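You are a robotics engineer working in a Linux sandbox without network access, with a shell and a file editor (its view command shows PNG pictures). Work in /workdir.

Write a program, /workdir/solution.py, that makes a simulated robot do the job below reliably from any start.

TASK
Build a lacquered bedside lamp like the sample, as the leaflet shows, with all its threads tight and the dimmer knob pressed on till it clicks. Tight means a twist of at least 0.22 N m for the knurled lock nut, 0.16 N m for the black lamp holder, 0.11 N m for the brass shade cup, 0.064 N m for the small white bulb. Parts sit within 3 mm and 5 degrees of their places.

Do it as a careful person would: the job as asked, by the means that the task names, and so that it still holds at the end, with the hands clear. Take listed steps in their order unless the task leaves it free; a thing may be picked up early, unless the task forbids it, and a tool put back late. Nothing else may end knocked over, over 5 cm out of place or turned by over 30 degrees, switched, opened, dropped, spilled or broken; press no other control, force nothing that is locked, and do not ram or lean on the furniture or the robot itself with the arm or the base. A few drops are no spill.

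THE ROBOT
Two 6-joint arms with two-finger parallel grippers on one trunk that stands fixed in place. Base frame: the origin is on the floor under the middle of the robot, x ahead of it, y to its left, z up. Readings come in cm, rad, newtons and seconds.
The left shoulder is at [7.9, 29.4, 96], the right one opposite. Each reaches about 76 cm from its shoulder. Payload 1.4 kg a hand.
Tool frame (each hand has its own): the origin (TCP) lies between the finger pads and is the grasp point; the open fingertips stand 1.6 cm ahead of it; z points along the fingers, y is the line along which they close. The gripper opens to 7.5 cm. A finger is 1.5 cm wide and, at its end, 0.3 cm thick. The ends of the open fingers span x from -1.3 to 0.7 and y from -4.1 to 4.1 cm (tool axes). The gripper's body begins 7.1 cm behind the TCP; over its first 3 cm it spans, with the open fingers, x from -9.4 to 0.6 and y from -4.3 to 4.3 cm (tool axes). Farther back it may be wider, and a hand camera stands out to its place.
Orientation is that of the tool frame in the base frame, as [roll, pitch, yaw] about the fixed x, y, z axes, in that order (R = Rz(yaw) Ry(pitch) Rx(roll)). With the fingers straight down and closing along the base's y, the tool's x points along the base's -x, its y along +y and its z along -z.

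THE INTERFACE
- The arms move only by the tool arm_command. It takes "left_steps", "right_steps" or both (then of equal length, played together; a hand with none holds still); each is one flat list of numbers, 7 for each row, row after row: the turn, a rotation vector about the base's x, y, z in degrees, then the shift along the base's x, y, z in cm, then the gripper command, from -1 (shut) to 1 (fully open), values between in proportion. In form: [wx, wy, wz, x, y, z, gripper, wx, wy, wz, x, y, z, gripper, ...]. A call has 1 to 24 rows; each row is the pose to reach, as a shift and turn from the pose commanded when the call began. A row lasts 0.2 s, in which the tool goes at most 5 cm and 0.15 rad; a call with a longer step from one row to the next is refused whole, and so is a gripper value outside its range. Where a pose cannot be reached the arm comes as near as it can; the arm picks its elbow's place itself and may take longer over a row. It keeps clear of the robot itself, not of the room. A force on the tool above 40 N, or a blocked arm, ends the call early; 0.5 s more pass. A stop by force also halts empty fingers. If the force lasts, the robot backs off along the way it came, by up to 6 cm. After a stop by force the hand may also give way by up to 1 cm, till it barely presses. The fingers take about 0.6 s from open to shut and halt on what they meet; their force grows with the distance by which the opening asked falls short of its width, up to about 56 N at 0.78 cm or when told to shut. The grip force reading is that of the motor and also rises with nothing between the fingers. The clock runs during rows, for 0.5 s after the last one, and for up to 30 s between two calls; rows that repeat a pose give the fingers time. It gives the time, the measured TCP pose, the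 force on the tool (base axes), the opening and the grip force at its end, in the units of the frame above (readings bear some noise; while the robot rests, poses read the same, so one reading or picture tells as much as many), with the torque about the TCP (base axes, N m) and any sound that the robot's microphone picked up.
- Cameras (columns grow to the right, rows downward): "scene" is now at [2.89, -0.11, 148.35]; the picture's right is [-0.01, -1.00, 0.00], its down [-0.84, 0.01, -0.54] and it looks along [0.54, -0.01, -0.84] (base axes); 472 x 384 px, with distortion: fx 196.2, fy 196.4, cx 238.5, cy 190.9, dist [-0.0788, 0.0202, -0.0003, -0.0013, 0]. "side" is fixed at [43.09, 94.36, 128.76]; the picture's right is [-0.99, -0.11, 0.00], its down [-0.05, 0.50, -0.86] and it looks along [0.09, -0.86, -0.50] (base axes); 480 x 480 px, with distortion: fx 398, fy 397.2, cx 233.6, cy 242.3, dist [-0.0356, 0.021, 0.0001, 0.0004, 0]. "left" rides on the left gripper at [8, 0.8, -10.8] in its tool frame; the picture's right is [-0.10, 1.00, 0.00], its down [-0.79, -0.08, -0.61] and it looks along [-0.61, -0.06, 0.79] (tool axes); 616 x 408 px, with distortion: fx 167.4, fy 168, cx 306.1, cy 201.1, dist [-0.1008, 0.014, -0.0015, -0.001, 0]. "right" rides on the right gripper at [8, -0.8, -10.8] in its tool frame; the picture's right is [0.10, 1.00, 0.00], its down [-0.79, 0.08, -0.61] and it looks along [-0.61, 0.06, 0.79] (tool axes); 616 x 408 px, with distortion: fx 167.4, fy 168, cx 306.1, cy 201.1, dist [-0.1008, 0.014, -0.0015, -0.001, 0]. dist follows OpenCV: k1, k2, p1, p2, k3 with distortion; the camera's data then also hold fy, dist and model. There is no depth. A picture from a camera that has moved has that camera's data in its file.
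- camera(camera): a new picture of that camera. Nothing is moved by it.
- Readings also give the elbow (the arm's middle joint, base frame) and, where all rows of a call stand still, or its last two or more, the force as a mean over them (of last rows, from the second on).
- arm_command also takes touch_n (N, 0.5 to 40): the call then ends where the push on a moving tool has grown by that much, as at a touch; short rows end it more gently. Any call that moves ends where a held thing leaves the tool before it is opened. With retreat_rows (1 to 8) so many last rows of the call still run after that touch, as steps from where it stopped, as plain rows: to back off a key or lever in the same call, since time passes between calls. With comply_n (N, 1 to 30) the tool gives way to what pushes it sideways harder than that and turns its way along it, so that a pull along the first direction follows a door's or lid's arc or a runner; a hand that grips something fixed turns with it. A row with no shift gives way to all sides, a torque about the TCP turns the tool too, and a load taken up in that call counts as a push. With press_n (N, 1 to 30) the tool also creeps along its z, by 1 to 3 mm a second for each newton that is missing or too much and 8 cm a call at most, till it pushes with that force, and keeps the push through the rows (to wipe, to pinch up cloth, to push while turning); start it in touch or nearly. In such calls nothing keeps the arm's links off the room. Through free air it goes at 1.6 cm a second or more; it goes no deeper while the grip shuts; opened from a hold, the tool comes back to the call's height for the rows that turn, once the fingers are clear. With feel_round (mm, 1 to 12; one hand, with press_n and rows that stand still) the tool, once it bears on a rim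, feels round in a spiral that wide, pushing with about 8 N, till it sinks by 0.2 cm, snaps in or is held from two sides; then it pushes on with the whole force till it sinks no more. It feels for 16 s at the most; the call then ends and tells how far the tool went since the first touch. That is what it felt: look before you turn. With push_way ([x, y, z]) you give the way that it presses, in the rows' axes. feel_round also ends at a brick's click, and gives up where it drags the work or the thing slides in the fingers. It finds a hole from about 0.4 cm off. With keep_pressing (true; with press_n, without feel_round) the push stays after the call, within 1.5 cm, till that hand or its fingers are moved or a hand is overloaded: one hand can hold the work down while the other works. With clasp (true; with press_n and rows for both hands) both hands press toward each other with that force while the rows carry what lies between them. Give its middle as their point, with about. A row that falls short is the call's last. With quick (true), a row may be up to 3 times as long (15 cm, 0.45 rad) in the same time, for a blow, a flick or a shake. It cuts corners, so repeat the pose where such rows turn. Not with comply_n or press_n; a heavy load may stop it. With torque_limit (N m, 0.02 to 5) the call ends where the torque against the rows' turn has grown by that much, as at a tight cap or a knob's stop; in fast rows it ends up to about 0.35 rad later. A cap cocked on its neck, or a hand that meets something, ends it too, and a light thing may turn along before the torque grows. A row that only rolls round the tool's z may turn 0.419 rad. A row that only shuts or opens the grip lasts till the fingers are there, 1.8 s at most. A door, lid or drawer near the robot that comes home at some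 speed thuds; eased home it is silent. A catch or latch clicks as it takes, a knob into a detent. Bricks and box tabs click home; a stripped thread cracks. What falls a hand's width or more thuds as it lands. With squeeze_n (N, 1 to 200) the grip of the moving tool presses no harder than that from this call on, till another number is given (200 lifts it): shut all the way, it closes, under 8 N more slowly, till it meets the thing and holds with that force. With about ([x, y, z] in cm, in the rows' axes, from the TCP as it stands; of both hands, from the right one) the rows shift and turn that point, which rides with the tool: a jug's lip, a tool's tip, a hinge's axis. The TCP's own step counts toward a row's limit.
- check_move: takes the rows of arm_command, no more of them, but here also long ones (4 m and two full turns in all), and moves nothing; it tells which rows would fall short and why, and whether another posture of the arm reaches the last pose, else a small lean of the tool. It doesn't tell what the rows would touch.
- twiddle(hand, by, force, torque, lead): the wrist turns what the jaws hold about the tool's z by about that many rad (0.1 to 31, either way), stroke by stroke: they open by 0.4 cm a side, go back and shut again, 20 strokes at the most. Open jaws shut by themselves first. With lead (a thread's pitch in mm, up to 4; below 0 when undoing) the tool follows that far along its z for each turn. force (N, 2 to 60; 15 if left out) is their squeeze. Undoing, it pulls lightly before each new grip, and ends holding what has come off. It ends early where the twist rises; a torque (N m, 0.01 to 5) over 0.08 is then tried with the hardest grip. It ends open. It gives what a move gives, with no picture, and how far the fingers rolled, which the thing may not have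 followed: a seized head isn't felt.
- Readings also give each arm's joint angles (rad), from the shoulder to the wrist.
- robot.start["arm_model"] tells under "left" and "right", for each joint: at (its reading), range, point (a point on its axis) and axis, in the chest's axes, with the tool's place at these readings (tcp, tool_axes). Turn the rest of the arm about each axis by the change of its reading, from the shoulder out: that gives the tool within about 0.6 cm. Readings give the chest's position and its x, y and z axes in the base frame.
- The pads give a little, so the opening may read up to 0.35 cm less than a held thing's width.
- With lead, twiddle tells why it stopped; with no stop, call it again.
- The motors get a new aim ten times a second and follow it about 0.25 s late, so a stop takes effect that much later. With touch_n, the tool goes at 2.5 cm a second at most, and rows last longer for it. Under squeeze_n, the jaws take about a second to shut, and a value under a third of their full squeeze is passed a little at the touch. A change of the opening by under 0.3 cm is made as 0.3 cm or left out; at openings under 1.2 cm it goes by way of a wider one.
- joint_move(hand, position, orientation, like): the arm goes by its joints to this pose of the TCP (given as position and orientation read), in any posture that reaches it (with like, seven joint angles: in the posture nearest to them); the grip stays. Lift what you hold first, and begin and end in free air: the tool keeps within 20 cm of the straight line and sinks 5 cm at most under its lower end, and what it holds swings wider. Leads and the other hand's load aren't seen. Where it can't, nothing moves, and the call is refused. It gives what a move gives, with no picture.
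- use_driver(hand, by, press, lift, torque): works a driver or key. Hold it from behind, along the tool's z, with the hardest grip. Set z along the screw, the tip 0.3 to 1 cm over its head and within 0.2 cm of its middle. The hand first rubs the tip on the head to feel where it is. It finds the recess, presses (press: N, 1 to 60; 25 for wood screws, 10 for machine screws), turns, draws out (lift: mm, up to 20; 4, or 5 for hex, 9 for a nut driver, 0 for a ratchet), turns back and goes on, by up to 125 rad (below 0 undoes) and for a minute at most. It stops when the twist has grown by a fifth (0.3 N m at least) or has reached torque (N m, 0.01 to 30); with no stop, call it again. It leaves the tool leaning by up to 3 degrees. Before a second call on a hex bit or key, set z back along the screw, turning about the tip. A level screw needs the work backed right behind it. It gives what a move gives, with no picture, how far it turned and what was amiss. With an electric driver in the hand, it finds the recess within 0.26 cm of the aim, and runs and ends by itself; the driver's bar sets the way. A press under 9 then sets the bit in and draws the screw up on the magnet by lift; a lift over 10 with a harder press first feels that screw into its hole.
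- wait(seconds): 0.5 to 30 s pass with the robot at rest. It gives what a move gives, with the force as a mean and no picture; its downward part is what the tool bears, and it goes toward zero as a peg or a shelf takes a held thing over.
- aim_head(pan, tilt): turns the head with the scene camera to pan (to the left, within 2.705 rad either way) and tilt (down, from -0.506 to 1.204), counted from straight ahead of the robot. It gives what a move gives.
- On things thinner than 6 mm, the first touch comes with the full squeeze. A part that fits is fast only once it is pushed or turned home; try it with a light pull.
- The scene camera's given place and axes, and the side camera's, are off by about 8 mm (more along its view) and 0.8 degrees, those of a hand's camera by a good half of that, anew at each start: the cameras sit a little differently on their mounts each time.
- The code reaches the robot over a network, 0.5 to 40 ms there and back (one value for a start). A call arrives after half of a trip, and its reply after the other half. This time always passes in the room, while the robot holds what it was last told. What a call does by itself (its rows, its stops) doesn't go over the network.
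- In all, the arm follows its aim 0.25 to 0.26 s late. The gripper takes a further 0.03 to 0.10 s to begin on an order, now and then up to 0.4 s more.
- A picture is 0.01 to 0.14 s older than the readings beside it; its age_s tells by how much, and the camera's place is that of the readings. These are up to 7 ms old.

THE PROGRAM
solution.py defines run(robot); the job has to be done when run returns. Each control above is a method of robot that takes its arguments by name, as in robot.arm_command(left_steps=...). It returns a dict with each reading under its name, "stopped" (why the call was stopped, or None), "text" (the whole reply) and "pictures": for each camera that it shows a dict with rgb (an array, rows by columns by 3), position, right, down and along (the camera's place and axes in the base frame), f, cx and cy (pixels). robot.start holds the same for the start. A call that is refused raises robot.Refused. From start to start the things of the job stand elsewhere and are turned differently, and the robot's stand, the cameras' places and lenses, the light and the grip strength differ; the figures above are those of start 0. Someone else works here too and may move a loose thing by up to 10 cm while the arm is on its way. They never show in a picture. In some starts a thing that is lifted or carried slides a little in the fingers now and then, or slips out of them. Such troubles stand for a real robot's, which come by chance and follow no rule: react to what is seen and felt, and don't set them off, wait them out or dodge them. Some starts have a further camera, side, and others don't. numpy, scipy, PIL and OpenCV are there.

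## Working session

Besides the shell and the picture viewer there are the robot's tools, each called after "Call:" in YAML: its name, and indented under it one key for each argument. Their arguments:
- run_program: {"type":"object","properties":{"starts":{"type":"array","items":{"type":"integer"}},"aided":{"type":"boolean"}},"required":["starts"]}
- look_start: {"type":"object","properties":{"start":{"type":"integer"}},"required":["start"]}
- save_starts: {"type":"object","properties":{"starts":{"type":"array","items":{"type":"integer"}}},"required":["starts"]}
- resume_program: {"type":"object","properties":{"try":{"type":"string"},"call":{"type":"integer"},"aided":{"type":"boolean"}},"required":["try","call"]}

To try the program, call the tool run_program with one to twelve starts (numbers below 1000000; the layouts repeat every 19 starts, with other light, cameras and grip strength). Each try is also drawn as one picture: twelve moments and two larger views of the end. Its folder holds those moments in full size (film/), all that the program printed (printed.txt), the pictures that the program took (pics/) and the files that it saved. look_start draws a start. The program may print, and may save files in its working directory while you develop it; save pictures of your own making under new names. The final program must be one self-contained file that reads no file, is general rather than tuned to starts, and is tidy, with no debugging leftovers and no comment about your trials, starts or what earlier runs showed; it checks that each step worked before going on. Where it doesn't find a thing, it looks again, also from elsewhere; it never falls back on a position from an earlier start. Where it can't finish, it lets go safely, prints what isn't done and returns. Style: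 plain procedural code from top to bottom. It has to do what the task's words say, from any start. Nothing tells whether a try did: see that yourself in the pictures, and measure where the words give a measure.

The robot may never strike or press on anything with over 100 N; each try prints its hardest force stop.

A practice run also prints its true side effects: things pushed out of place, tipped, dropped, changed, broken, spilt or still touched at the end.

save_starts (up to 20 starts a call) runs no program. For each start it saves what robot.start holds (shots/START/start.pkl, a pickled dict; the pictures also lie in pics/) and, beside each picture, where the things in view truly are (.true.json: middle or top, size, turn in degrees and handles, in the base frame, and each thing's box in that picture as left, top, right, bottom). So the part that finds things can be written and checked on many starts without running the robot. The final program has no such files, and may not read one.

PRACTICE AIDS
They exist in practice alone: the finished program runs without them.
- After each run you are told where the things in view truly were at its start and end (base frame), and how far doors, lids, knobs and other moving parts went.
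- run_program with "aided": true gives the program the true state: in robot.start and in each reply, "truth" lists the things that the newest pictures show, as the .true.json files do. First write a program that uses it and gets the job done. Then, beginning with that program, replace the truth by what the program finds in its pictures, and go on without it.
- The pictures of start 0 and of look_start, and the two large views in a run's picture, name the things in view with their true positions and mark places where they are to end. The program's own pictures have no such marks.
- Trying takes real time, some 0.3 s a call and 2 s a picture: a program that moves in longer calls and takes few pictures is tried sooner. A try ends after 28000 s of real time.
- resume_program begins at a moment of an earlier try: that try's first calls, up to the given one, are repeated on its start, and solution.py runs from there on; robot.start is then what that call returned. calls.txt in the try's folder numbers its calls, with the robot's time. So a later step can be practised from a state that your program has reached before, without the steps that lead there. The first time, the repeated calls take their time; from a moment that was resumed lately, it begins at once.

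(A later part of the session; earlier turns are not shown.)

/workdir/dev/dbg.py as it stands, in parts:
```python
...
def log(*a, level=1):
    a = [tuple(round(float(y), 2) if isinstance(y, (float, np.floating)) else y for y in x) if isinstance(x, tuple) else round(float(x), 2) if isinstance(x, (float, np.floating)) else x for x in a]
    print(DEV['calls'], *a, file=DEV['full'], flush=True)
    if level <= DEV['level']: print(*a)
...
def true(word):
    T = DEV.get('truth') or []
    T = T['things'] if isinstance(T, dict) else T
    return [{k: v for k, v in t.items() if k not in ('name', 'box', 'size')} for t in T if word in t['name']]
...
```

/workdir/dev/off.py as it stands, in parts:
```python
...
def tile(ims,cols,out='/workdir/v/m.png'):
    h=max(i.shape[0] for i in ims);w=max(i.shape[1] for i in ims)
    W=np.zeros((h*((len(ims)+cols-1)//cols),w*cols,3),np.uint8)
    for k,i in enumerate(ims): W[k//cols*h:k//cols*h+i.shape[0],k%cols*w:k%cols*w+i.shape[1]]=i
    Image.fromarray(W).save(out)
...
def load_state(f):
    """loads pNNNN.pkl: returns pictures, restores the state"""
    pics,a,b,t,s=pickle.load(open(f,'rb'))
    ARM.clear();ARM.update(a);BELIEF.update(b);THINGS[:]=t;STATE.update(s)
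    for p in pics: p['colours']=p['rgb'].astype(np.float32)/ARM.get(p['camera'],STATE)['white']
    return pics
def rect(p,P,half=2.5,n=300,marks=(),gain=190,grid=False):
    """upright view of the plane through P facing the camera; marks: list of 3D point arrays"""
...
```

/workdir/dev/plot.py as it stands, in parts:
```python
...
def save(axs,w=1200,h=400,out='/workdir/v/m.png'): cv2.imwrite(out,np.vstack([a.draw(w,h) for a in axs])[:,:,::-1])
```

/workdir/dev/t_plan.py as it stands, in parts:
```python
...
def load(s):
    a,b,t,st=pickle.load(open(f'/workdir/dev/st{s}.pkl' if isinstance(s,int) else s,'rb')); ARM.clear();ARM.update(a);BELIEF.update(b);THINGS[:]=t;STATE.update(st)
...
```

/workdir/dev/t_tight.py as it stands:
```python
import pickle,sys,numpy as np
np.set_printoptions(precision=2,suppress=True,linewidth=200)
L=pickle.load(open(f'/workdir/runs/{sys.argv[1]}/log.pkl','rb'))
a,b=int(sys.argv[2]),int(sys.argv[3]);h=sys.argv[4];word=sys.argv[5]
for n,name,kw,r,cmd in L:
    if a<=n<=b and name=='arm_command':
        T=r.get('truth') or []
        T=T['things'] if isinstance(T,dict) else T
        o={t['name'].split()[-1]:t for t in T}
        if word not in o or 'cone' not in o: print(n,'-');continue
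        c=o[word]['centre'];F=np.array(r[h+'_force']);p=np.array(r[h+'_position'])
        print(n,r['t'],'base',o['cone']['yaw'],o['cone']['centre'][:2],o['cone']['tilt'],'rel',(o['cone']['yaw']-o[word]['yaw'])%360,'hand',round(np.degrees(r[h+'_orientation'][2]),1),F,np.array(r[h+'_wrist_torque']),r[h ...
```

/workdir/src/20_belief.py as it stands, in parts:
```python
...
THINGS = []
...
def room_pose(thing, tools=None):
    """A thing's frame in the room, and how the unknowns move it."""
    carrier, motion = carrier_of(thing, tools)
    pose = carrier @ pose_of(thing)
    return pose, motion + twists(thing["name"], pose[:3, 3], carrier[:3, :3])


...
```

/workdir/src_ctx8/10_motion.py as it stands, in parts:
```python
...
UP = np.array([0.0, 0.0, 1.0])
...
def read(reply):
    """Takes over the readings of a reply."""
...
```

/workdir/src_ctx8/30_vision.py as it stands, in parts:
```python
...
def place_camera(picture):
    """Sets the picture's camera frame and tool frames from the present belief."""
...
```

```bash
cd /workdir && cat > dev/t_nut.py <<'EOF'
import pickle,sys,numpy as np
np.set_printoptions(precision=2,suppress=True,linewidth=220)
L=pickle.load(open(f'/workdir/runs/{sys.argv[1]}/log.pkl','rb'))
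a,b=int(sys.argv[2]),int(sys.argv[3]);h=sys.argv[4];word=sys.argv[5]
for n,name,kw,r,cmd in L:
    if a<=n<=b:
        T=r.get('truth') or []
        T=T['things'] if isinstance(T,dict) else T
        o={t['name'].split()[-1]:t for t in T}
        t=o.get(word)
        print(n,name[:3],r.get('t'),t and (t['centre'],t['yaw'],t['tilt'],t['foot_top_z']),o.get('cone',{}).get('yaw'),o.get('neck',{}).get('yaw'),*((round(np.degrees(r[h+'_orientation'][2]),1),r[h+'_position'][2],r[h+'_force'],r[h+'_wrist_torque'],r[h+'_width'],r.get('heard')) if name!='camera' else ()))
EOF
python3 dev/t_nut.py 024_start0 346 376 right nut; grep "pick nut" runs/024_start*/full.txt | cut -c1-150
```

```text
346 cam None ([54.6, 5.0, 95.3], 96.0, 1, [94.8, 95.8]) 30.0 7.0
347 arm 547.5 ([54.7, 5.1, 94.1], 96.0, 2, [93.5, 94.6]) 30.0 7.0 -126.2 95.75 [-0.2, -0.3, 0.0] [0.01, -0.02, 0.01] 7.46 None
348 arm 549.1 ([54.9, 5.0, 94.5], 96.0, 2, [94.0, 95.0]) 30.0 7.0 -126.2 95.75 [-1.1, -0.5, -0.5] [0.03, 0.01, 0.01] 7.46 None
349 arm 550.7 ([55.0, 4.9, 94.6], 96.0, 1, [94.1, 95.0]) 30.0 7.0 -126.2 95.75 [-0.3, -0.2, 0.2] [-0.02, -0.05, -0.04] 7.46 None
350 arm 552.2 ([55.0, 5.0, 93.4], 96.0, 2, [92.9, 94.0]) 30.0 7.0 -126.2 95.75 [-0.2, -0.1, 0.1] [0.02, 0.01, -0.01] 7.46 None
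351 cam None ([55.0, 5.0, 93.4], 96.0, 2, [92.9, 94.0]) 30.0 7.0
352 arm 553.8 ([55.0, 5.0, 93.0], 95.0, 0, [92.6, 93.5]) 30.0 7.0 -126.2 95.75 [-0.8, -0.4, -1.2] [-0.01, -0.02, -0.02] 7.46 None
353 cam None ([55.0, 5.0, 93.0], 95.0, 0, [92.6, 93.5]) 30.0 7.0
354 arm 557.2 ([55.0, 5.0, 93.0], 95.0, 0, [92.6, 93.5]) 30.0 7.0 -101.9 95.4 [-9.2, -0.5, -2.5] [0.06, -0.07, -0.03] 7.46 None
355 arm 558.0 ([55.0, 5.0, 93.0], 95.0, 0, [92.6, 93.5]) 30.0 7.0 -101.9 95.46 [2.1, 0.8, 1.1] [-0.01, 0.03, 0.0] 7.46 None
356 cam None ([55.0, 5.0, 93.0], 95.0, 0, [92.6, 93.5]) 30.0 7.0
357 arm 562.0 ([55.0, 5.0, 93.0], 60.0, 0, [92.5, 93.4]) 30.0 7.0 -101.9 95.45 [1.9, 0.9, 1.4] [0.03, 0.04, 0.04] 7.46 None
358 arm 563.6 ([55.0, 5.0, 93.0], 60.0, 0, [92.5, 93.4]) 30.0 7.0 -102.0 95.44 [0.6, 0.7, 0.5] [0.02, 0.04, -0.03] 7.46 None
359 cam None ([55.0, 5.0, 93.0], 60.0, 0, [92.5, 93.4]) 30.0 7.0
360 arm 564.4 ([55.0, 5.0, 93.0], 60.0, 0, [92.5, 93.4]) 30.0 7.0 -102.0 95.44 [1.4, 0.4, 0.8] [-0.01, 0.02, 0.0] 7.46 None
361 arm 565.5 ([55.0, 5.0, 93.0], 60.0, 0, [92.5, 93.4]) 30.0 7.0 -102.0 95.44 [1.3, 0.6, 0.8] [0.02, 0.03, 0.05] 7.46 None
362 arm 569.5 ([55.0, 5.0, 93.0], 60.0, 0, [92.5, 93.4]) 30.0 7.0 -102.0 95.42 [1.8, 0.8, 0.0] [-0.01, 0.03, 0.04] 7.46 None
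363 arm 572.9 ([55.0, 5.0, 93.0], 60.0, 0, [92.5, 93.4]) 30.0 7.0 -102.0 95.42 [1.4, 0.6, 1.8] [0.0, 0.0, 0.01] 7.46 None
364 cam None ([55.0, 5.0, 93.0], 60.0, 0, [92.5, 93.4]) 30.0 7.0
365 arm 573.7 ([55.0, 5.0, 93.0], 60.0, 0, [92.5, 93.4]) 30.0 7.0 -102.0 95.41 [1.1, 0.1, 0.7] [0.03, 0.01, 0.0] 7.46 None
366 arm 576.0 ([55.0, 5.0, 93.0], 60.0, 0, [92.5, 93.4]) 30.0 7.0 -102.0 95.41 [0.3, -0.1, 0.9] [-0.01, 0.01, 0.04] 7.46 None
367 arm 579.8 ([55.0, 5.0, 93.0], -9.0, 0, [92.5, 93.4]) 30.0 7.0 -102.0 95.39 [-0.1, -0.1, 0.2] [0.01, 0.05, 0.02] 7.46 None
368 cam None ([55.0, 5.0, 93.0], -9.0, 0, [92.5, 93.4]) 30.0 7.0
369 arm 584.4 ([55.0, 5.0, 93.0], -9.0, 0, [92.5, 93.4]) 30.0 7.0 -102.0 95.38 [1.7, -0.6, 0.4] [0.02, 0.05, 0.02] 7.46 None
370 cam None ([55.0, 5.0, 93.0], -9.0, 0, [92.5, 93.4]) 30.0 7.0
371 arm 585.3 ([55.0, 5.0, 93.0], -9.0, 0, [92.5, 93.4]) 30.0 7.0 -102.0 95.38 [1.6, 0.7, 0.6] [0.02, 0.06, 0.0] 7.46 None
372 arm 587.6 ([55.0, 5.0, 93.0], -9.0, 0, [92.5, 93.4]) 30.0 7.0 -102.0 95.37 [0.7, -0.2, -0.5] [0.0, 0.03, -0.02] 7.46 None
373 arm 592.0 ([55.0, 5.0, 92.9], -117.0, 0, [92.5, 93.4]) 30.0 6.0 -102.0 95.37 [-0.4, -0.5, -0.4] [-0.01, 0.0, 0.0] 7.46 None
374 cam None ([55.0, 5.0, 92.9], -117.0, 0, [92.5, 93.4]) 30.0 6.0
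375 arm 596.6 ([55.0, 5.0, 92.9], -117.0, 0, [92.5, 93.4]) 30.0 7.0 -102.0 95.37 [-1.3, -0.4, -0.2] [0.0, -0.01, 0.0] 7.46 None
376 cam None ([55.0, 5.0, 92.9], -117.0, 0, [92.5, 93.4]) 30.0 7.0
runs/024_start0/full.txt:326   pick nut 10 left 42 -0.0 4.7 0.0 [43.26 -4.12 74.  ] [-0. -0.  1.]
runs/024_start13/full.txt:322   pick nut 10 right 46 -36.0 4.7 1.64 [ 45.69 -40.2   74.  ] [ 0. -0.  1.]
runs/024_start14/full.txt:344   pick nut 10 right 42 0.0 4.7 0.39 [25.11 -3.8  74.  ] [-0. -0.  1.]
runs/024_start14/full.txt:378   pick nut 10 right 42 0.23 4.7 0.08 [25.08 -3.81 74.  ] [-0. -0.  1.]
runs/024_start14/full.txt:415   pick nut 10 right 42 0.0 4.7 0.39 [25.06 -3.82 74.  ] [-0. -0.  1.]
runs/024_start14/full.txt:448   pick nut 10 right 42 -0.0 4.7 0.38 [25.05 -3.83 74.  ] [-0. -0.  1.]
runs/024_start14/full.txt:481   pick nut 10 right 42 0.0 4.7 -0.0 [25.05 -3.83 74.  ] [-0. -0.  1.]
runs/024_start14/full.txt:516   pick nut 10 right 42 0.0 4.7 1.06 [25.06 -3.82 74.  ] [-0. -0.  1.]
runs/024_start14/full.txt:552   pick nut 10 right 42 0.0 4.7 -0.2 [25.04 -3.82 74.  ] [-0. -0.  1.]
runs/024_start14/full.txt:587   pick nut 10 left 42 -0.0 4.7 0.64 [25.03 -3.81 74.  ] [-0. -0.  1.]
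runs/024_start15/full.txt:350   pick nut 10 left 50 -0.0 4.7 1.13 [ 55.65 -16.84  74.  ] [ 0. -0.  1.]
runs/024_start16/full.txt:368   pick nut 10 right 42 -0.0 4.7 0.0 [61.78 -5.65 74.  ] [0. 0. 1.]
runs/024_start16/full.txt:418   pick nut 10 right 42 -0.0 4.7 0.23 [61.21 -7.08 74.  ] [0. 0. 1.]
runs/024_start17/full.txt:422   pick nut 10 right 42 36.0 4.7 1.2 [ 34.12 -30.78  74.  ] [ 0. -0.  1.]
runs/024_start18/full.txt:350   pick nut 10 left 42 0.0 4.7 0.0 [38.17  3.04 74.  ] [-0.  0.  1.]
runs/024_start5/full.txt:386   pick nut 10 right 46 -0.0 4.7 2.98 [69.73 -8.78 74.  ] [ 0. -0.  1.]
```

```bash
cd /workdir && cat > dev/t_ident.py <<'EOF'
import pickle,sys,glob,numpy as np
for d in sorted(glob.glob('/workdir/runs/024_start*'))+sorted(glob.glob('/workdir/runs/021_start*')):
    L=pickle.load(open(d+'/log.pkl','rb'))
    if isinstance(L,dict): continue
    for n,name,kw,r,cmd in L:
        T=r.get('truth') or []
        T=T['things'] if isinstance(T,dict) else T
        o={t['name'].split()[-1]:t for t in T}
        if 'nut' in o and 92.2<o['nut']['centre'][2]<92.5 and len(T)>=15:
            c=np.array(o['nut']['centre'])
            print(d.split('/')[-1],n,[(t['name'].split()[-1][:4],t['centre'][2],round(float(np.hypot(*(t['centre']-c)[:2])),1),t['tilt']) for t in T[:10]]); break
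EOF
python3 dev/t_ident.py; grep -h "  >>" runs/024_start0/full.txt | cut -c1-200 | head
```

```text
024_start0 439 [('cone', 77.4, 0.1, 0), ('disc', 78.7, 0.0, 0), ('bead', 80.1, 0.1, 0), ('spac', 85.4, 0.1, 0), ('vase', 83.4, 0.1, 0), ('spac', 81.4, 0.1, 0), ('bead', 86.7, 0.1, 0), ('disc', 88.0, 0.1, 0), ('bead', 89.4, 0.1, 0), ('neck', 91.0, 0.1, 0)]
024_start13 483 [('cone', 77.4, 0.0, 0), ('disc', 88.0, 0.1, 0), ('bead', 80.1, 0.1, 0), ('spac', 81.4, 0.1, 0), ('vase', 83.4, 0.0, 0), ('spac', 85.4, 0.0, 0), ('bead', 86.7, 0.1, 0), ('disc', 78.7, 0.1, 0), ('bead', 89.4, 0.1, 0), ('neck', 91.0, 0.1, 0)]
024_start14 717 [('cone', 77.4, 0.1, 0), ('disc', 88.0, 0.0, 0), ('bead', 80.1, 0.1, 0), ('spac', 81.4, 0.0, 0), ('vase', 83.4, 0.0, 0), ('spac', 85.4, 0.0, 0), ('bead', 86.7, 0.0, 0), ('disc', 78.7, 0.0, 0), ('bead', 89.4, 0.0, 0), ('neck', 91.0, 0.1, 0)]
024_start15 483 [('cone', 77.4, 0.1, 0), ('disc', 88.0, 0.0, 0), ('bead', 80.1, 0.1, 0), ('spac', 85.4, 0.0, 0), ('vase', 83.4, 0.1, 0), ('spac', 81.4, 0.1, 0), ('bead', 86.7, 0.0, 0), ('disc', 78.7, 0.1, 0), ('bead', 89.4, 0.0, 0), ('neck', 91.0, 0.1, 0)]
024_start16 529 [('cone', 77.4, 0.0, 0), ('disc', 88.0, 0.1, 0), ('bead', 80.1, 0.1, 0), ('spac', 81.4, 0.0, 0), ('vase', 83.4, 0.0, 0), ('spac', 85.4, 0.0, 0), ('bead', 86.7, 0.0, 0), ('disc', 78.7, 0.0, 0), ('bead', 89.4, 0.1, 0), ('neck', 91.0, 0.1, 0)]
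024_start17 551 [('cone', 77.4, 0.1, 0), ('disc', 88.0, 0.0, 0), ('bead', 80.1, 0.0, 0), ('spac', 81.4, 0.1, 0), ('vase', 83.4, 0.1, 0), ('spac', 85.4, 0.1, 0), ('bead', 86.7, 0.1, 0), ('disc', 78.7, 0.1, 0), ('bead', 89.4, 0.0, 0), ('neck', 91.0, 0.1, 0)]
024_start18 462 [('cone', 77.4, 0.1, 0), ('disc', 88.0, 0.1, 0), ('bead', 80.1, 0.1, 0), ('spac', 85.4, 0.0, 0), ('vase', 83.4, 0.1, 0), ('spac', 81.4, 0.1, 0), ('bead', 86.7, 0.0, 0), ('disc', 78.7, 0.1, 0), ('bead', 89.4, 0.1, 0), ('neck', 91.0, 0.1, 0)]
024_start5 570 [('cone', 77.4, 0.0, 0), ('disc', 88.0, 0.1, 0), ('bead', 80.1, 0.1, 0), ('spac', 85.4, 0.1, 0), ('vase', 83.4, 0.1, 0), ('spac', 81.4, 0.1, 0), ('bead', 86.7, 0.1, 0), ('disc', 78.7, 0.1, 0), ('bead', 89.4, 0.1, 0), ('neck', 91.0, 0.1, 0)]
021_start0 420 [('cone', 77.4, 0.0, 0), ('disc', 88.0, 0.1, 0), ('bead', 80.1, 0.1, 0), ('spac', 85.4, 0.0, 0), ('vase', 83.4, 0.0, 0), ('bead', 86.7, 0.0, 0), ('disc', 78.7, 0.1, 0), ('bead', 89.4, 0.0, 0), ('neck', 91.0, 0.1, 0), ('shad', 77.9, 32.6, 0)]
904    >> 904 arm_command ["right hand out of reach, approached as far as the arm can: row 1 (row 1: the arm can't take that pose from this posture; short by 0.0 cm and 0.07 rad)"]
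958    >> 958 arm_command ['stopped in row 19 (left hand): the held thing left the tool; the commanded pose is now the measured one']
```

```bash
cd /workdir && python3 - <<'EOF'
import pickle,glob,json
for f in sorted(glob.glob('shots/*/pics/*scene*.true.json'))[:4]:
    T=json.load(open(f)); T=T['things'] if isinstance(T,dict) else T
    print(f)
    for t in T:
        if 'disc' in t['name'] or 'spacer' in t['name'] or 'bead' in t['name']: print('  ',t)
EOF
```

```text
shots/0/pics/000_scene.true.json
   {'name': 'yellow disc', 'centre': [44.5, 44.5, 74.4], 'size': [4.9, 4.7, 0.9], 'yaw': -46.0, 'tilt': 0, 'foot_top_z': [74.0, 74.9], 'box': [131, 197, 142, 207]}
   {'name': 'green bead', 'centre': [68.5, 36.2, 74.9], 'size': [4.2, 4.0, 1.8], 'yaw': -47.0, 'tilt': 0, 'foot_top_z': [74.0, 75.8]}
   {'name': 'brass spacer', 'centre': [56.9, 34.2, 74.4], 'size': [2.6, 2.5, 0.8], 'yaw': 66.0, 'tilt': 0, 'foot_top_z': [74.0, 74.8]}
   {'name': 'brass spacer', 'centre': [52.7, 41.0, 74.4], 'size': [2.6, 2.5, 0.8], 'yaw': 56.0, 'tilt': 0, 'foot_top_z': [74.0, 74.8]}
   {'name': 'red bead', 'centre': [44.0, 21.2, 74.9], 'size': [4.2, 4.0, 1.8], 'yaw': -10.0, 'tilt': 0, 'foot_top_z': [74.0, 75.8], 'box': [183, 198, 194, 208]}
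   {'name': 'yellow disc', 'centre': [40.2, 31.5, 74.4], 'size': [4.9, 4.7, 0.9], 'yaw': -21.0, 'tilt': 0, 'foot_top_z': [74.0, 74.9], 'box': [157, 206, 169, 216]}
   {'name': 'blue bead', 'centre': [66.5, 44.6, 74.9], 'size': [4.2, 4.0, 1.8], 'yaw': -105.0, 'tilt': 0, 'foot_top_z': [74.0, 75.8], 'box': [144, 160, 152, 167]}
shots/1/pics/000_scene.true.json
   {'name': 'yellow disc', 'centre': [40.3, 17.1, 74.4], 'size': [4.9, 4.7, 0.9], 'yaw': -115.0, 'tilt': 0, 'foot_top_z': [74.0, 74.9], 'box': [188, 205, 203, 218]}
   {'name': 'green bead', 'centre': [50.3, 37.8, 74.9], 'size': [4.2, 4.0, 1.8], 'yaw': 98.0, 'tilt': 0, 'foot_top_z': [74.0, 75.8], 'box': [137, 182, 148, 193]}
   {'name': 'brass spacer', 'centre': [53.0, 47.3, 74.4], 'size': [2.6, 2.5, 0.8], 'yaw': -73.0, 'tilt': 0, 'foot_top_z': [74.0, 74.8], 'box': [117, 180, 125, 187]}
   {'name': 'brass spacer', 'centre': [67.1, 20.6, 74.4], 'size': [2.6, 2.5, 0.8], 'yaw': 26.0, 'tilt': 0, 'foot_top_z': [74.0, 74.8]}
   {'name': 'red bead', 'centre': [47.7, 11.1, 74.9], 'size': [4.2, 4.0, 1.8], 'yaw': 171.0, 'tilt': 0, 'foot_top_z': [74.0, 75.8], 'box': [208, 187, 220, 198]}
   {'name': 'yellow disc', 'centre': [64.3, 40.4, 74.4], 'size': [4.9, 4.7, 0.9], 'yaw': 124.0, 'tilt': 0, 'foot_top_z': [74.0, 74.9], 'box': [137, 154, 150, 165]}
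   {'name': 'blue bead', 'centre': [47.9, 19.5, 74.9], 'size': [4.2, 4.0, 1.8], 'yaw': 123.0, 'tilt': 0, 'foot_top_z': [74.0, 75.8], 'box': [185, 187, 197, 198]}
shots/10/pics/000_scene.true.json
   {'name': 'yellow disc', 'centre': [34.0, 34.1, 74.4], 'size': [4.9, 4.7, 0.9], 'yaw': -5.0, 'tilt': 0, 'foot_top_z': [74.0, 74.9], 'box': [139, 211, 155, 225]}
   {'name': 'green bead', 'centre': [35.5, 44.9, 74.9], 'size': [4.2, 4.0, 1.8], 'yaw': 138.0, 'tilt': 0, 'foot_top_z': [74.0, 75.8], 'box': [111, 205, 125, 216]}
   {'name': 'brass spacer', 'centre': [32.1, 10.1, 74.4], 'size': [2.6, 2.5, 0.8], 'yaw': 105.0, 'tilt': 0, 'foot_top_z': [74.0, 74.8], 'box': [212, 226, 221, 234]}
   {'name': 'brass spacer', 'centre': [30.8, 21.1, 74.4], 'size': [2.6, 2.5, 0.8], 'yaw': 137.0, 'tilt': 0, 'foot_top_z': [74.0, 74.8], 'box': [178, 227, 187, 235]}
   {'name': 'red bead', 'centre': [37.7, 9.3, 74.9], 'size': [4.2, 4.0, 1.8], 'yaw': 83.0, 'tilt': 0, 'foot_top_z': [74.0, 75.8], 'box': [215, 209, 227, 220]}
   {'name': 'yellow disc', 'centre': [39.1, 23.1, 74.4], 'size': [4.9, 4.7, 0.9], 'yaw': 75.0, 'tilt': 0, 'foot_top_z': [74.0, 74.9], 'box': [174, 201, 189, 215]}
   {'name': 'blue bead', 'centre': [63.9, 36.2, 74.9], 'size': [4.2, 4.0, 1.8], 'yaw': -95.0, 'tilt': 0, 'foot_top_z': [74.0, 75.8], 'box': [158, 145, 169, 154]}
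shots/11/pics/000_scene.true.json
   {'name': 'yellow disc', 'centre': [51.2, 25.5, 74.4], 'size': [4.9, 4.7, 0.9], 'yaw': 125.0, 'tilt': 0, 'foot_top_z': [74.0, 74.9], 'box': [169, 173, 184, 187]}
   {'name': 'green bead', 'centre': [42.5, 38.3, 74.9], 'size': [4.2, 4.0, 1.8], 'yaw': 88.0, 'tilt': 0, 'foot_top_z': [74.0, 75.8], 'box': [125, 193, 139, 206]}
   {'name': 'brass spacer', 'centre': [31.6, 12.0, 74.4], 'size': [2.6, 2.5, 0.8], 'yaw': -47.0, 'tilt': 0, 'foot_top_z': [74.0, 74.8], 'box': [205, 233, 214, 242]}
   {'name': 'brass spacer', 'centre': [37.6, 11.6, 74.4], 'size': [2.6, 2.5, 0.8], 'yaw': 171.0, 'tilt': 0, 'foot_top_z': [74.0, 74.8], 'box': [210, 215, 218, 224]}
   {'name': 'red bead', 'centre': [56.5, 49.7, 74.9], 'size': [4.2, 4.0, 1.8], 'yaw': 5.0, 'tilt': 0, 'foot_top_z': [74.0, 75.8]}
   {'name': 'yellow disc', 'centre': [62.7, 38.6, 74.4], 'size': [4.9, 4.7, 0.9], 'yaw': -40.0, 'tilt': 0, 'foot_top_z': [74.0, 74.9]}
   {'name': 'blue bead', 'centre': [39.8, 27.7, 74.9], 'size': [4.2, 4.0, 1.8], 'yaw': 61.0, 'tilt': 0, 'foot_top_z': [74.0, 75.8], 'box': [155, 203, 170, 216]}
```

```bash
cd /workdir && cat > dev/t_disc.py <<'EOF'
exec(open('/workdir/dev/off.py').read())
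word=sys.argv[1]
cols=[]
for s in (0,13,14,15,16,17,18,5):
    d=f'/workdir/runs/024_start{s}'
    L=pickle.load(open(d+'/log.pkl','rb'))
    T0=[r['truth'] for n,_,_,r,_ in L[:60] if r.get('truth')]
    T0=[(T['things'] if isinstance(T,dict) else T) for T in T0]
    T0=max(T0,key=len); tr=[t['centre'] for t in T0 if word in t['name']]
    ims={}
    lines=open(d+'/full.txt').read().split('\n')
    for i,l in enumerate(lines):
        if 'pick '+word in l:
            low=next((x for x in lines[i:i+14] if x.split()[1:2]==['low']),None)
            if low is None: continue
            p,=load_state(d+f'/p{int(low.split()[0]):04d}.pkl'); place_camera(p)
            t=next(t for t in THINGS if t['name']==' '.join(l.split()[2:4]))
            c=room_pose(t)[0][:3,3]; k=int(np.argmin([np.linalg.norm((c-x)[:2]) for x in tr]))
            ims[k]=rect(p,c+0.4*UP,3.2 if word=='disc' else 2,240)
            print(s,t['name'],k,c.round(1),tr[k])
    cols.append([ims.get(k,np.zeros((240,240,3),np.uint8)) for k in (0,1)])
tile([c[k] for k in (0,1) for c in cols],8)
EOF
python3 dev/t_disc.py disc
```

```text
0 disc 1 0 [44.8 44.1 74. ] [44.5, 44.5, 74.4]
0 disc 7 1 [40.3 31.1 74. ] [40.2, 31.5, 74.4]
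13 disc 1 1 [38.2 39.5 74. ] [38.8, 38.9, 74.4]
13 disc 7 0 [48.4 42.2 74. ] [49.3, 41.5, 74.4]
14 disc 1 1 [42.6 39.8 74. ] [44.3, 39.5, 74.4]
14 disc 7 0 [51.2 40.5 74. ] [53.1, 40.1, 74.4]
15 disc 1 1 [39.9 57.3 74. ] [39.3, 57.3, 74.4]
15 disc 7 0 [50.2 46.7 74. ] [49.7, 46.8, 74.4]
16 disc 1 1 [51.5 18.2 74. ] [52.7, 18.1, 74.4]
16 disc 7 0 [35.4  8.6 74. ] [36.7, 8.4, 74.4]
17 disc 1 1 [43.6 22.5 74. ] [44.3, 21.7, 74.4]
17 disc 7 0 [36.2 13.5 74. ] [36.8, 12.8, 74.4]
18 disc 1 1 [63.5 12.8 74. ] [64.2, 12.6, 74.4]
18 disc 7 0 [34.4 39.9 74. ] [35.0, 39.5, 74.4]
5 disc 1 1 [56.2 33.5 74. ] [58.0, 33.4, 74.4]
5 disc 7 0 [42.4 10.5 74. ] [44.2, 10.5, 74.4]
```

View /workdir/v/m.png

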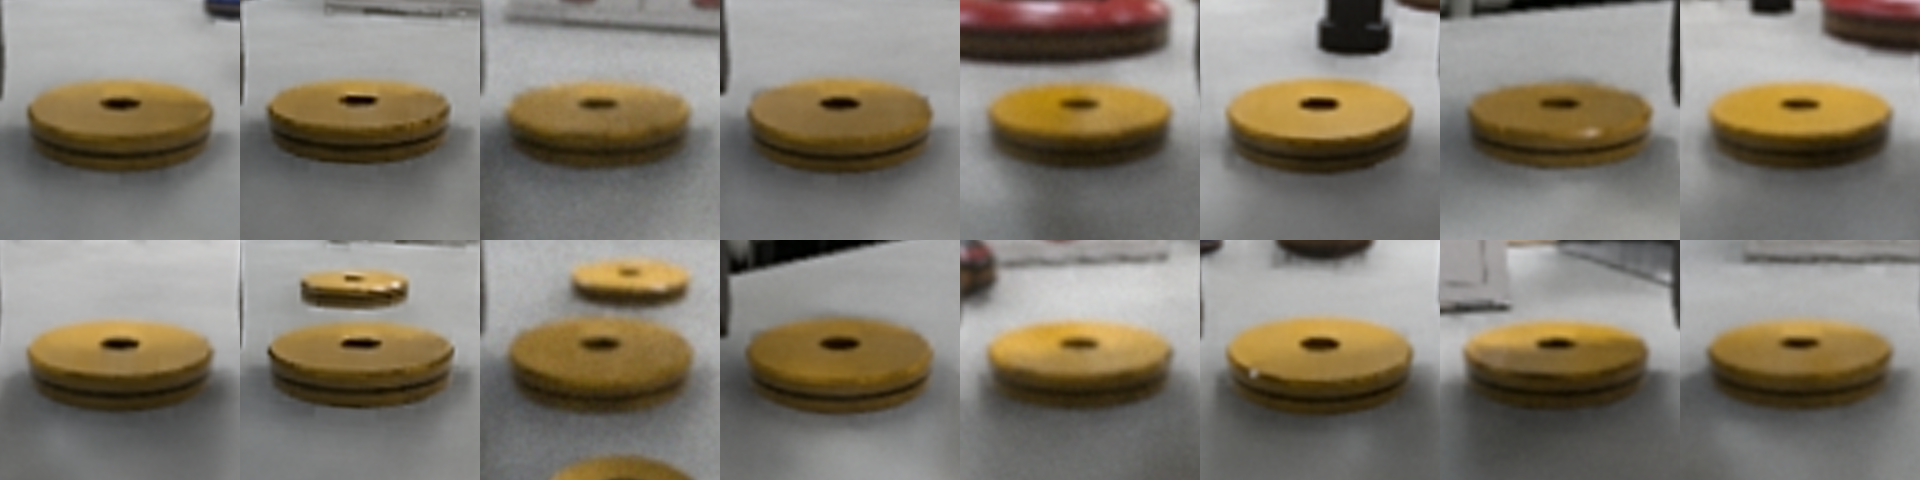

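```bash
cd /workdir && cat dev/t_ramp.py; cat dev/plot.py | head -40
```

```text
import pickle,sys,glob,re,numpy as np
sys.path.insert(0,'/workdir/dev');import plot
runs=sys.argv[1].split(',');words=sys.argv[2:]
axs=[plot.Ax(w+t) for w in words for t in(' twist',' base turn')]
for di,d in enumerate(sorted(sum([glob.glob(f'/workdir/runs/{r}_start*') for r in runs],[]))):
  L=pickle.load(open(d+'/log.pkl','rb'))
  txt=re.sub(r'\n +',' ',open(d+'/full.txt').read()).split('\n')
  for wi,word in enumerate(words):
    last=None;tot=0;ang={};base={}
    for n,name,kw,r,cmd in L:
        T=r.get('truth') or []
        T=T['things'] if isinstance(T,dict) else T
        o={t['name'].split()[-1]:t for t in T}
        if word not in o or 'cone' not in o: continue
        t=o[word]
        if np.hypot(*(np.array(t['centre'])-o['cone']['centre'])[:2])>0.3 or t['tilt']>0 or t['centre'][2]>{'nut':93.1,'holder':94.9,'cup':95.3,'bulb':98.5}[word]: continue
        rel=o['cone']['yaw']-t['yaw']
        if last is not None: tot+=(rel-last+40)%360-40
        last=rel;ang[n]=tot;base[n]=o['cone']['yaw']
    cur=None;P=[]
    for l in txt:
        w=l.split()
        if len(w)>2 and w[1]=='pick': cur=w[2]
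        if len(w)>2 and w[1] in('window','tight') and cur==word:
            a=np.array(re.search(r'\[([-\d. ]+)\]',l).group(1).split(),float);n=int(w[0])
            for k,v in enumerate(a):
                c=n-len(a)+k
                if c in ang: P.append((ang[c],v,base[c]))
    P=np.array(P)
    if not len(P): continue
    step=np.diff(P[:,0],prepend=0)
    axs[2*wi].add(P[step>1,0],P[step>1,1],di,'o-',d.split('/')[-1]);axs[2*wi].add(P[step<=1,0],P[step<=1,1],di,'x')
    axs[2*wi+1].add(P[:,0],(P[:,2]-P[0,2]+180)%360-180,di)
plot.save(axs,1200,330)
import cv2,numpy as np
C=[(230,25,75),(60,180,75),(0,130,200),(245,130,48),(145,30,180),(0,190,190),(240,50,230),(128,128,0),(0,0,128),(128,0,0),(0,0,0),(120,120,120)]
class Ax:
    def __init__(s,title=''): s.items=[];s.title=title
    def add(s,x,y,k,style='o-',label=None): s.items.append((np.array(x,float),np.array(y,float),C[k%12],style,label))
    def draw(s,w=1200,h=400):
        im=np.full((h,w,3),255,np.uint8)
        if not s.items: return im
        X=np.concatenate([i[0] for i in s.items]);Y=np.concatenate([i[1] for i in s.items])
        f=lambda x,y:(int(50+(x-X.min())/(np.ptp(X)+1e-9)*(w-70)),int(h-25-(y-Y.min())/(np.ptp(Y)+1e-9)*(h-40)))
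        for v,ax in((X,0),(Y,1)):
            st=10**np.floor(np.log10(np.ptp(v)/4+1e-9));st*=5 if np.ptp(v)/st>25 else 2 if np.ptp(v)/st>12 else 1
            for t in np.arange(np.ceil(v.min()/st),v.max()/st+1e-9)*st:
                a,b=(f(t,Y.min()),f(t,Y.max())) if ax==0 else (f(X.min(),t),f(X.max(),t))
                cv2.line(im,a,b,(220,220,220));cv2.putText(im,f'{t:.4g}',(a[0]-15,h-8) if ax==0 else (2,a[1]+4),0,.4,(0,0,0))
        n=0
        for x,y,c,st,lab in s.items:
            P=[f(*p) for p in zip(x,y)]
            if '-' in st:
                for a,b in zip(P,P[1:]): cv2.line(im,a,b,c,1,cv2.LINE_AA)
            for p in P:
                if 'o' in st: cv2.circle(im,p,3,c,-1)
                if 'x' in st: cv2.drawMarker(im,p,c,cv2.MARKER_TILTED_CROSS,5)
            if lab: n+=1;cv2.putText(im,lab,(60,20+14*n),0,.45,c)
        cv2.putText(im,s.title,(w//2,15),0,.5,(0,0,0))
        return im
def save(axs,w=1200,h=400,out='/workdir/v/m.png'): cv2.imwrite(out,np.vstack([a.draw(w,h) for a in axs])[:,:,::-1])
```

```bash
cd /workdir && cat > dev/t_nut2.py <<'EOF'
import pickle,sys,glob,re,numpy as np
sys.path.insert(0,'/workdir/dev');import plot
axs=[plot.Ax('nut - cone vs hand calls'),plot.Ax('neck drag'),plot.Ax('cone turn')]
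for di,d in enumerate(sorted(glob.glob('/workdir/runs/024_start*')+glob.glob('/workdir/runs/021_start0'))):
    L=pickle.load(open(d+'/log.pkl','rb'))
    last=None;tot=0;R=[]
    for n,name,kw,r,cmd in L:
        T=r.get('truth') or []
        T=T['things'] if isinstance(T,dict) else T
        o={t['name'].split()[-1]:t for t in T}
        if 'nut' not in o or 'cone' not in o or 'neck' not in o: continue
        t=o['nut']
        if np.hypot(*(np.array(t['centre'])-o['cone']['centre'])[:2])>0.3 or t['tilt']>0 or t['centre'][2]>93.1: continue
        rel=o['cone']['yaw']-t['yaw']
        if last is not None: tot+=(rel-last+40)%360-40
        last=rel
        if tot>2000: R.append((n,tot,o['neck']['yaw'],o['cone']['yaw'],t['yaw'],'holder' in o and o['holder']['centre'][2]>90))
    R=np.array(R,float)
    U=lambda a:np.degrees(np.unwrap(np.radians(a)))
    print(d, [ (int(a),int(b)) for a,b in zip(R[:,1],U(R[:,3])-R[0,3])][::max(1,len(R)//12)], 'end',R[-1,1],U(R[:,3])[-1]-R[0,3])
    R=R[R[:,5]==0]
    axs[0].add(-(U(R[:,4])-R[0,4]),R[:,1],di,'o-',d.split('/')[-1])
    axs[1].add(R[:,1],U(R[:,2])-R[0,2],di);axs[2].add(R[:,1],U(R[:,3])-R[0,3],di)
plot.save(axs,1200,350)
EOF
python3 dev/t_nut2.py
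```

```text
/workdir/runs/021_start0 [(2026, 0), (2138, 0), (2146, -1), (2148, -11), (2148, -11), (2148, -11), (2148, -11), (2148, -11), (2148, -32), (2148, -32), (2148, -40), (2145, -42)] end 2142.0 -46.0
/workdir/runs/024_start0 [(2044, 0), (2193, -10), (2252, -25), (2256, -26), (2257, -29), (2256, -30), (2256, -30), (2257, -29), (2257, -43), (2257, -82), (2256, -139), (2256, -139), (2256, -139)] end 2256.0 -139.0
/workdir/runs/024_start13 [(2052, 0), (2147, -1), (2147, -1), (2147, -2), (2147, -33), (2147, -33), (2147, -33), (2147, -42), (2147, -42), (2147, -42), (2147, -42), (2147, -42), (2147, -42)] end 2147.0 -42.0
/workdir/runs/024_start14 [(2034, 0), (2121, -3), (2120, -4), (2120, -61), (2119, -134), (2119, -134), (2120, -143), (2120, -143), (2120, -143), (2120, -143), (2120, -143), (2120, -143), (2120, -143)] end 2120.0 -143.0
/workdir/runs/024_start15 [(2046, 0), (2150, -6), (2150, -16), (2150, -18), (2150, -19), (2150, -37), (2149, -38), (2150, -49), (2150, -49), (2150, -49), (2150, -49), (2150, -49), (2150, -49)] end 2150.0 -49.0
/workdir/runs/024_start16 [(2061, 0), (2150, -4), (2150, -7), (2150, -31), (2150, -31), (2150, -43), (2149, -44), (2149, -44), (2149, -44), (2149, -44), (2149, -44), (2149, -44), (2149, -44)] end 2149.0 -44.99999999999994
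/workdir/runs/024_start17 [(2073, 0), (2150, -3), (2150, -3), (2150, -3), (2150, -13), (2150, -12), (2151, -18), (2151, -18), (2151, -18), (2151, -18), (2151, -18), (2151, -18), (2151, -18)] end 2151.0 -18.0
/workdir/runs/024_start18 [(2055, 0), (2147, -2), (2148, -2), (2147, -3), (2147, -18), (2146, -59), (2147, -59), (2147, -68), (2147, -68), (2147, -68), (2147, -68), (2147, -68)] end 2147.0 -68.0
/workdir/runs/024_start5 [(2046, 0), (2150, -3), (2149, -4), (2150, -4), (2149, -8), (2149, -17), (2149, -17), (2148, -21), (2149, -30), (2149, -30), (2149, -30), (2149, -30)] end 2149.0 -30.0
```

View /workdir/v/m.png

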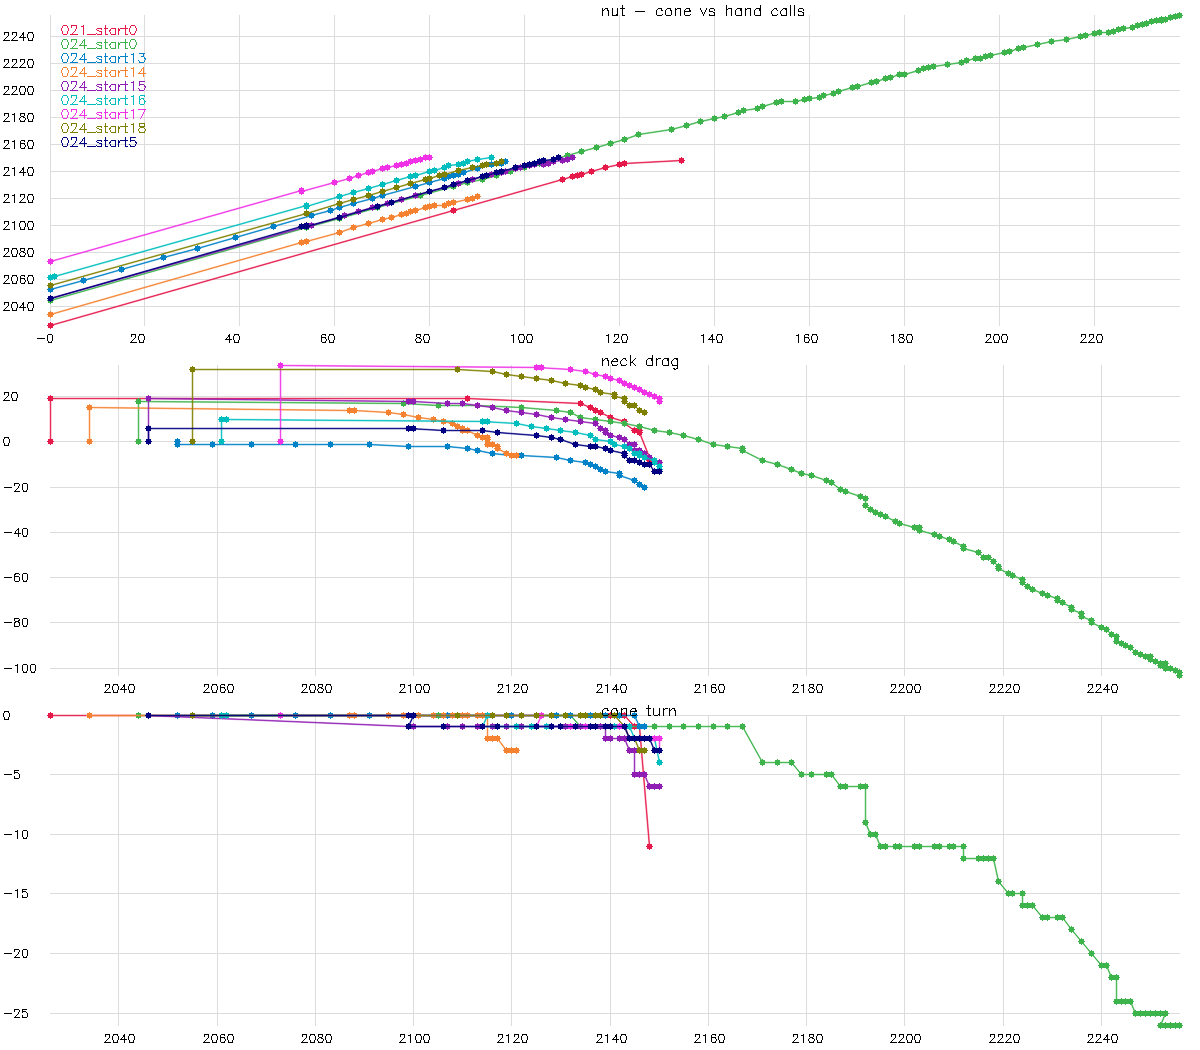

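```bash
cd /workdir && python3 dev/t_tight.py 024_start0 493 530 left nut | cut -c1-170; echo; grep -n "tight nut" runs/024_start18/full.txt | cut -c1-200; 
```

```text
493 826.9 base 27.0 [54.7, 4.8] 0 rel 233.0 hand 123.6 [-7.8  1.2  0.3] [-0.04 -0.06  0.09] 4.91 [ 29. -23.  72. -94. 131.  95.]
494 830.3 base 27.0 [54.7, 4.8] 0 rel 233.0 hand -174.7 [-4.9  5.7 -0.6] [-0.09 -0.06 -0.09] 4.91 [ -386.    31.   -33.    25. -1487.  -769.]
496 831.2 base 27.0 [54.7, 4.8] 0 rel 233.0 hand -174.4 [ 0.9 -0.6  0.2] [0.03 0.04 0.06] 4.91 [  9.  24. -26.  24.  19.  18.]
497 832.7 base 27.0 [54.7, 4.8] 0 rel 233.0 hand -174.3 [ 1.9 -0.3 -0.6] [0.08 0.09 0.06] 2.79 [ 2.  1.  1. -4.  3. -3.]
498 834.1 base 27.0 [54.7, 4.8] 0 rel 240.0 hand 179.4 [ 4.7 -5.2 -1.1] [-0.05  0.11  0.13] 2.77 [ 39.  43. -90. 117. 146. 100.]
499 835.5 base 27.0 [54.7, 4.8] 0 rel 248.0 hand 172.4 [ 5.8 -4.6  0. ] [0.01 0.05 0.12] 2.77 [ 36.   7. -52.  64. 141.  73.]
500 836.8 base 27.0 [54.7, 4.8] 0 rel 257.0 hand 165.3 [ 5.5 -3.4 -1.9] [0.   0.02 0.14] 2.77 [ 41.  -5. -29.  33. 151.  64.]
501 838.1 base 27.0 [54.7, 4.8] 0 rel 264.0 hand 158.7 [ 6.7 -4.4  0.1] [0.06 0.21 0.19] 2.77 [ 42. -16. -11.  18. 148.  54.]
502 839.5 base 27.0 [54.7, 4.8] 0 rel 267.0 hand 156.1 [-1.2 -0.4 -4. ] [-0.13 -0.11  0.2 ] 2.77 [ 13. -26.   9.  -7.  42.   7.]
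503 840.9 base 26.0 [54.7, 4.8] 0 rel 269.0 hand 153.3 [ 1.2 -1.8 -4.6] [-0.09 -0.1   0.18] 2.77 [ 12. -26. -20. -12.  39.   7.]
504 842.2 base 26.0 [54.6, 4.8] 0 rel 272.0 hand 150.4 [-3.6 -0.4 -0.1] [-0.07  0.05  0.19] 2.77 [ 11. -29. -16.  32.  39.   8.]
505 843.6 base 26.0 [54.6, 4.8] 0 rel 275.0 hand 147.6 [-5.7  1.1  0.9] [-0.1  -0.1   0.21] 2.77 [ 12.  16. -14.  27.  41.  11.]
506 844.9 base 26.0 [54.6, 4.8] 0 rel 278.0 hand 145.1 [-5.7  1.1  0.9] [ 0.08 -0.01  0.23] 2.77 [ 10.  14. -11.  25.  37.  10.]
507 846.3 base 26.0 [54.6, 4.8] 0 rel 281.0 hand 142.6 [-5.4  0.1  0.1] [ 0.01 -0.01  0.24] 2.77 [11. 14. -8. 21. 41.  9.]
508 847.6 base 26.0 [54.6, 4.8] 0 rel 284.0 hand 139.7 [-5.6  0.3  0.2] [-0.07 -0.09  0.25] 2.77 [11. 12. -0.  8. 42. 14.]
509 849.0 base 26.0 [54.6, 4.8] 0 rel 287.0 hand 137.1 [-6.3  0.7 -0.1] [-0.08 -0.14  0.27] 2.77 [ 9. 12.  2.  4. 36. 14.]
510 850.4 base 26.0 [54.6, 4.8] 0 rel 290.0 hand 134.3 [-5.7  1.3  0.2] [-0.03  0.01  0.26] 2.77 [ 9. 10.  3.  2. 32. 14.]
511 851.7 base 26.0 [54.6, 4.8] 0 rel 293.0 hand 132.0 [-7.1  0.3 -0.2] [0.01 0.01 0.28] 2.77 [ 7. 10.  1. 10. 31. 11.]
512 853.1 base 26.0 [54.6, 4.8] 0 rel 296.0 hand 129.0 [-6.4  0.1 -0.6] [0.05 0.01 0.3 ] 2.77 [ 7.  8.  6.  1. 32. 16.]
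513 854.4 base 26.0 [54.6, 4.8] 0 rel 299.0 hand 126.4 [-6.8  0.6  0.4] [ 0.08 -0.02  0.31] 2.77 [ 5.  9. 10. -9. 24. 18.]
514 855.8 base 26.0 [54.6, 4.8] 0 rel 302.0 hand 123.6 [-6.9  0.2 -0.1] [-0.02  0.01  0.28] 2.77 [ 4.  8. 11. -8. 24. 19.]
516 859.4 base 26.0 [54.6, 4.8] 0 rel 302.0 hand -174.3 [-5.1  3.7 -0.7] [-0.04 -0.06 -0.1 ] 4.86 [ -383.    30.   -21.    20. -1479.  -773.]
518 860.3 base 26.0 [54.6, 4.8] 0 rel 302.0 hand -173.9 [-0.3  1.  -0.4] [0.   0.02 0.  ] 4.86 [ 10.  23. -27.  31.  16.  17.]
519 861.8 base 26.0 [54.6, 4.8] 0 rel 302.0 hand -173.6 [ 1.3 -1.5  0.4] [0.09 0.08 0.1 ] 2.79 [ 2.  2. -3.  5.  3. -2.]
520 863.2 base 23.0 [54.4, 4.8] 0 rel 306.0 hand -179.2 [ 3.1 -4.5 -0.1] [-0.02  0.05  0.31] 2.79 [ 33.  47. -96. 115. 136.  89.]
521 864.5 base 23.0 [54.4, 4.8] 0 rel 309.0 hand 178.0 [ 3.3 -4.1 -0.7] [0.02 0.   0.3 ] 2.79 [  4.  -8. -20.  15.  33.  11.]
522 865.9 base 23.0 [54.4, 4.8] 0 rel 312.0 hand 175.2 [ 2.7 -5.3  0.9] [0.06 0.03 0.31] 2.79 [  6.  -9. -11.   1.  34.   8.]
523 867.2 base 22.0 [54.4, 4.8] 0 rel 314.0 hand 172.6 [ 4.1 -4.9 -0.6] [0.01 0.08 0.33] 2.79 [  7. -10. -13.   8.  36.   9.]
524 868.6 base 22.0 [54.4, 4.8] 0 rel 316.0 hand 171.4 [ 4.2 -5.8 -0.3] [0.09 0.14 0.37] 2.79 [ -2. -18.   2. -10.  -0.  -9.]
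525 869.9 base 22.0 [54.4, 4.8] 0 rel 316.0 hand 170.6 [ 2.2 -3.4 -0.5] [-0.01  0.03  0.25] 2.79 [ -3. -19.   6. -15.  -5. -12.]
526 871.3 base 22.0 [54.4, 4.8] 0 rel 319.0 hand 168.2 [ 3.1 -4.4  0. ] [0.03 0.03 0.37] 2.79 [  6. -14.  -6.  -3.  34.   6.]
527 872.6 base 22.0 [54.4, 4.8] 0 rel 320.0 hand 166.9 [ 3.4 -4.5 -0.6] [0.06 0.03 0.3 ] 2.79 [ -4. -19.   6. -18.  -3. -11.]
528 874.0 base 21.0 [54.4, 4.9] 0 rel 322.0 hand 164.5 [ 3.7 -4.2 -0.7] [0.08 0.1  0.34] 2.79 [  9. -15.   4. -16.  32.   6.]
529 875.4 base 21.0 [54.5, 4.9] 0 rel 323.0 hand 163.6 [-4.4  0.1  5.5] [0.   0.15 0.22] 2.79 [ -4. -23.  10. -16. -10. -11.]
530 876.7 base 21.0 [54.5, 4.9] 0 rel 326.0 hand 161.3 [ 2.5 -4.  -0.4] [ 0.04 -0.02  0.38] 2.79 [  9.  30.   6. -17.  30.   3.]

384:539    tight nut 10 2167.5 43.5 0.3 [0.09 0.07 0.06 0.15 0.16 0.24 0.3  0.24 0.36 0.18 0.38 0.23 0.38 0.16 0.43 0.22 0.45 0.38] [([49.9, 5.2, 92.1], -69.0, 0)]
```

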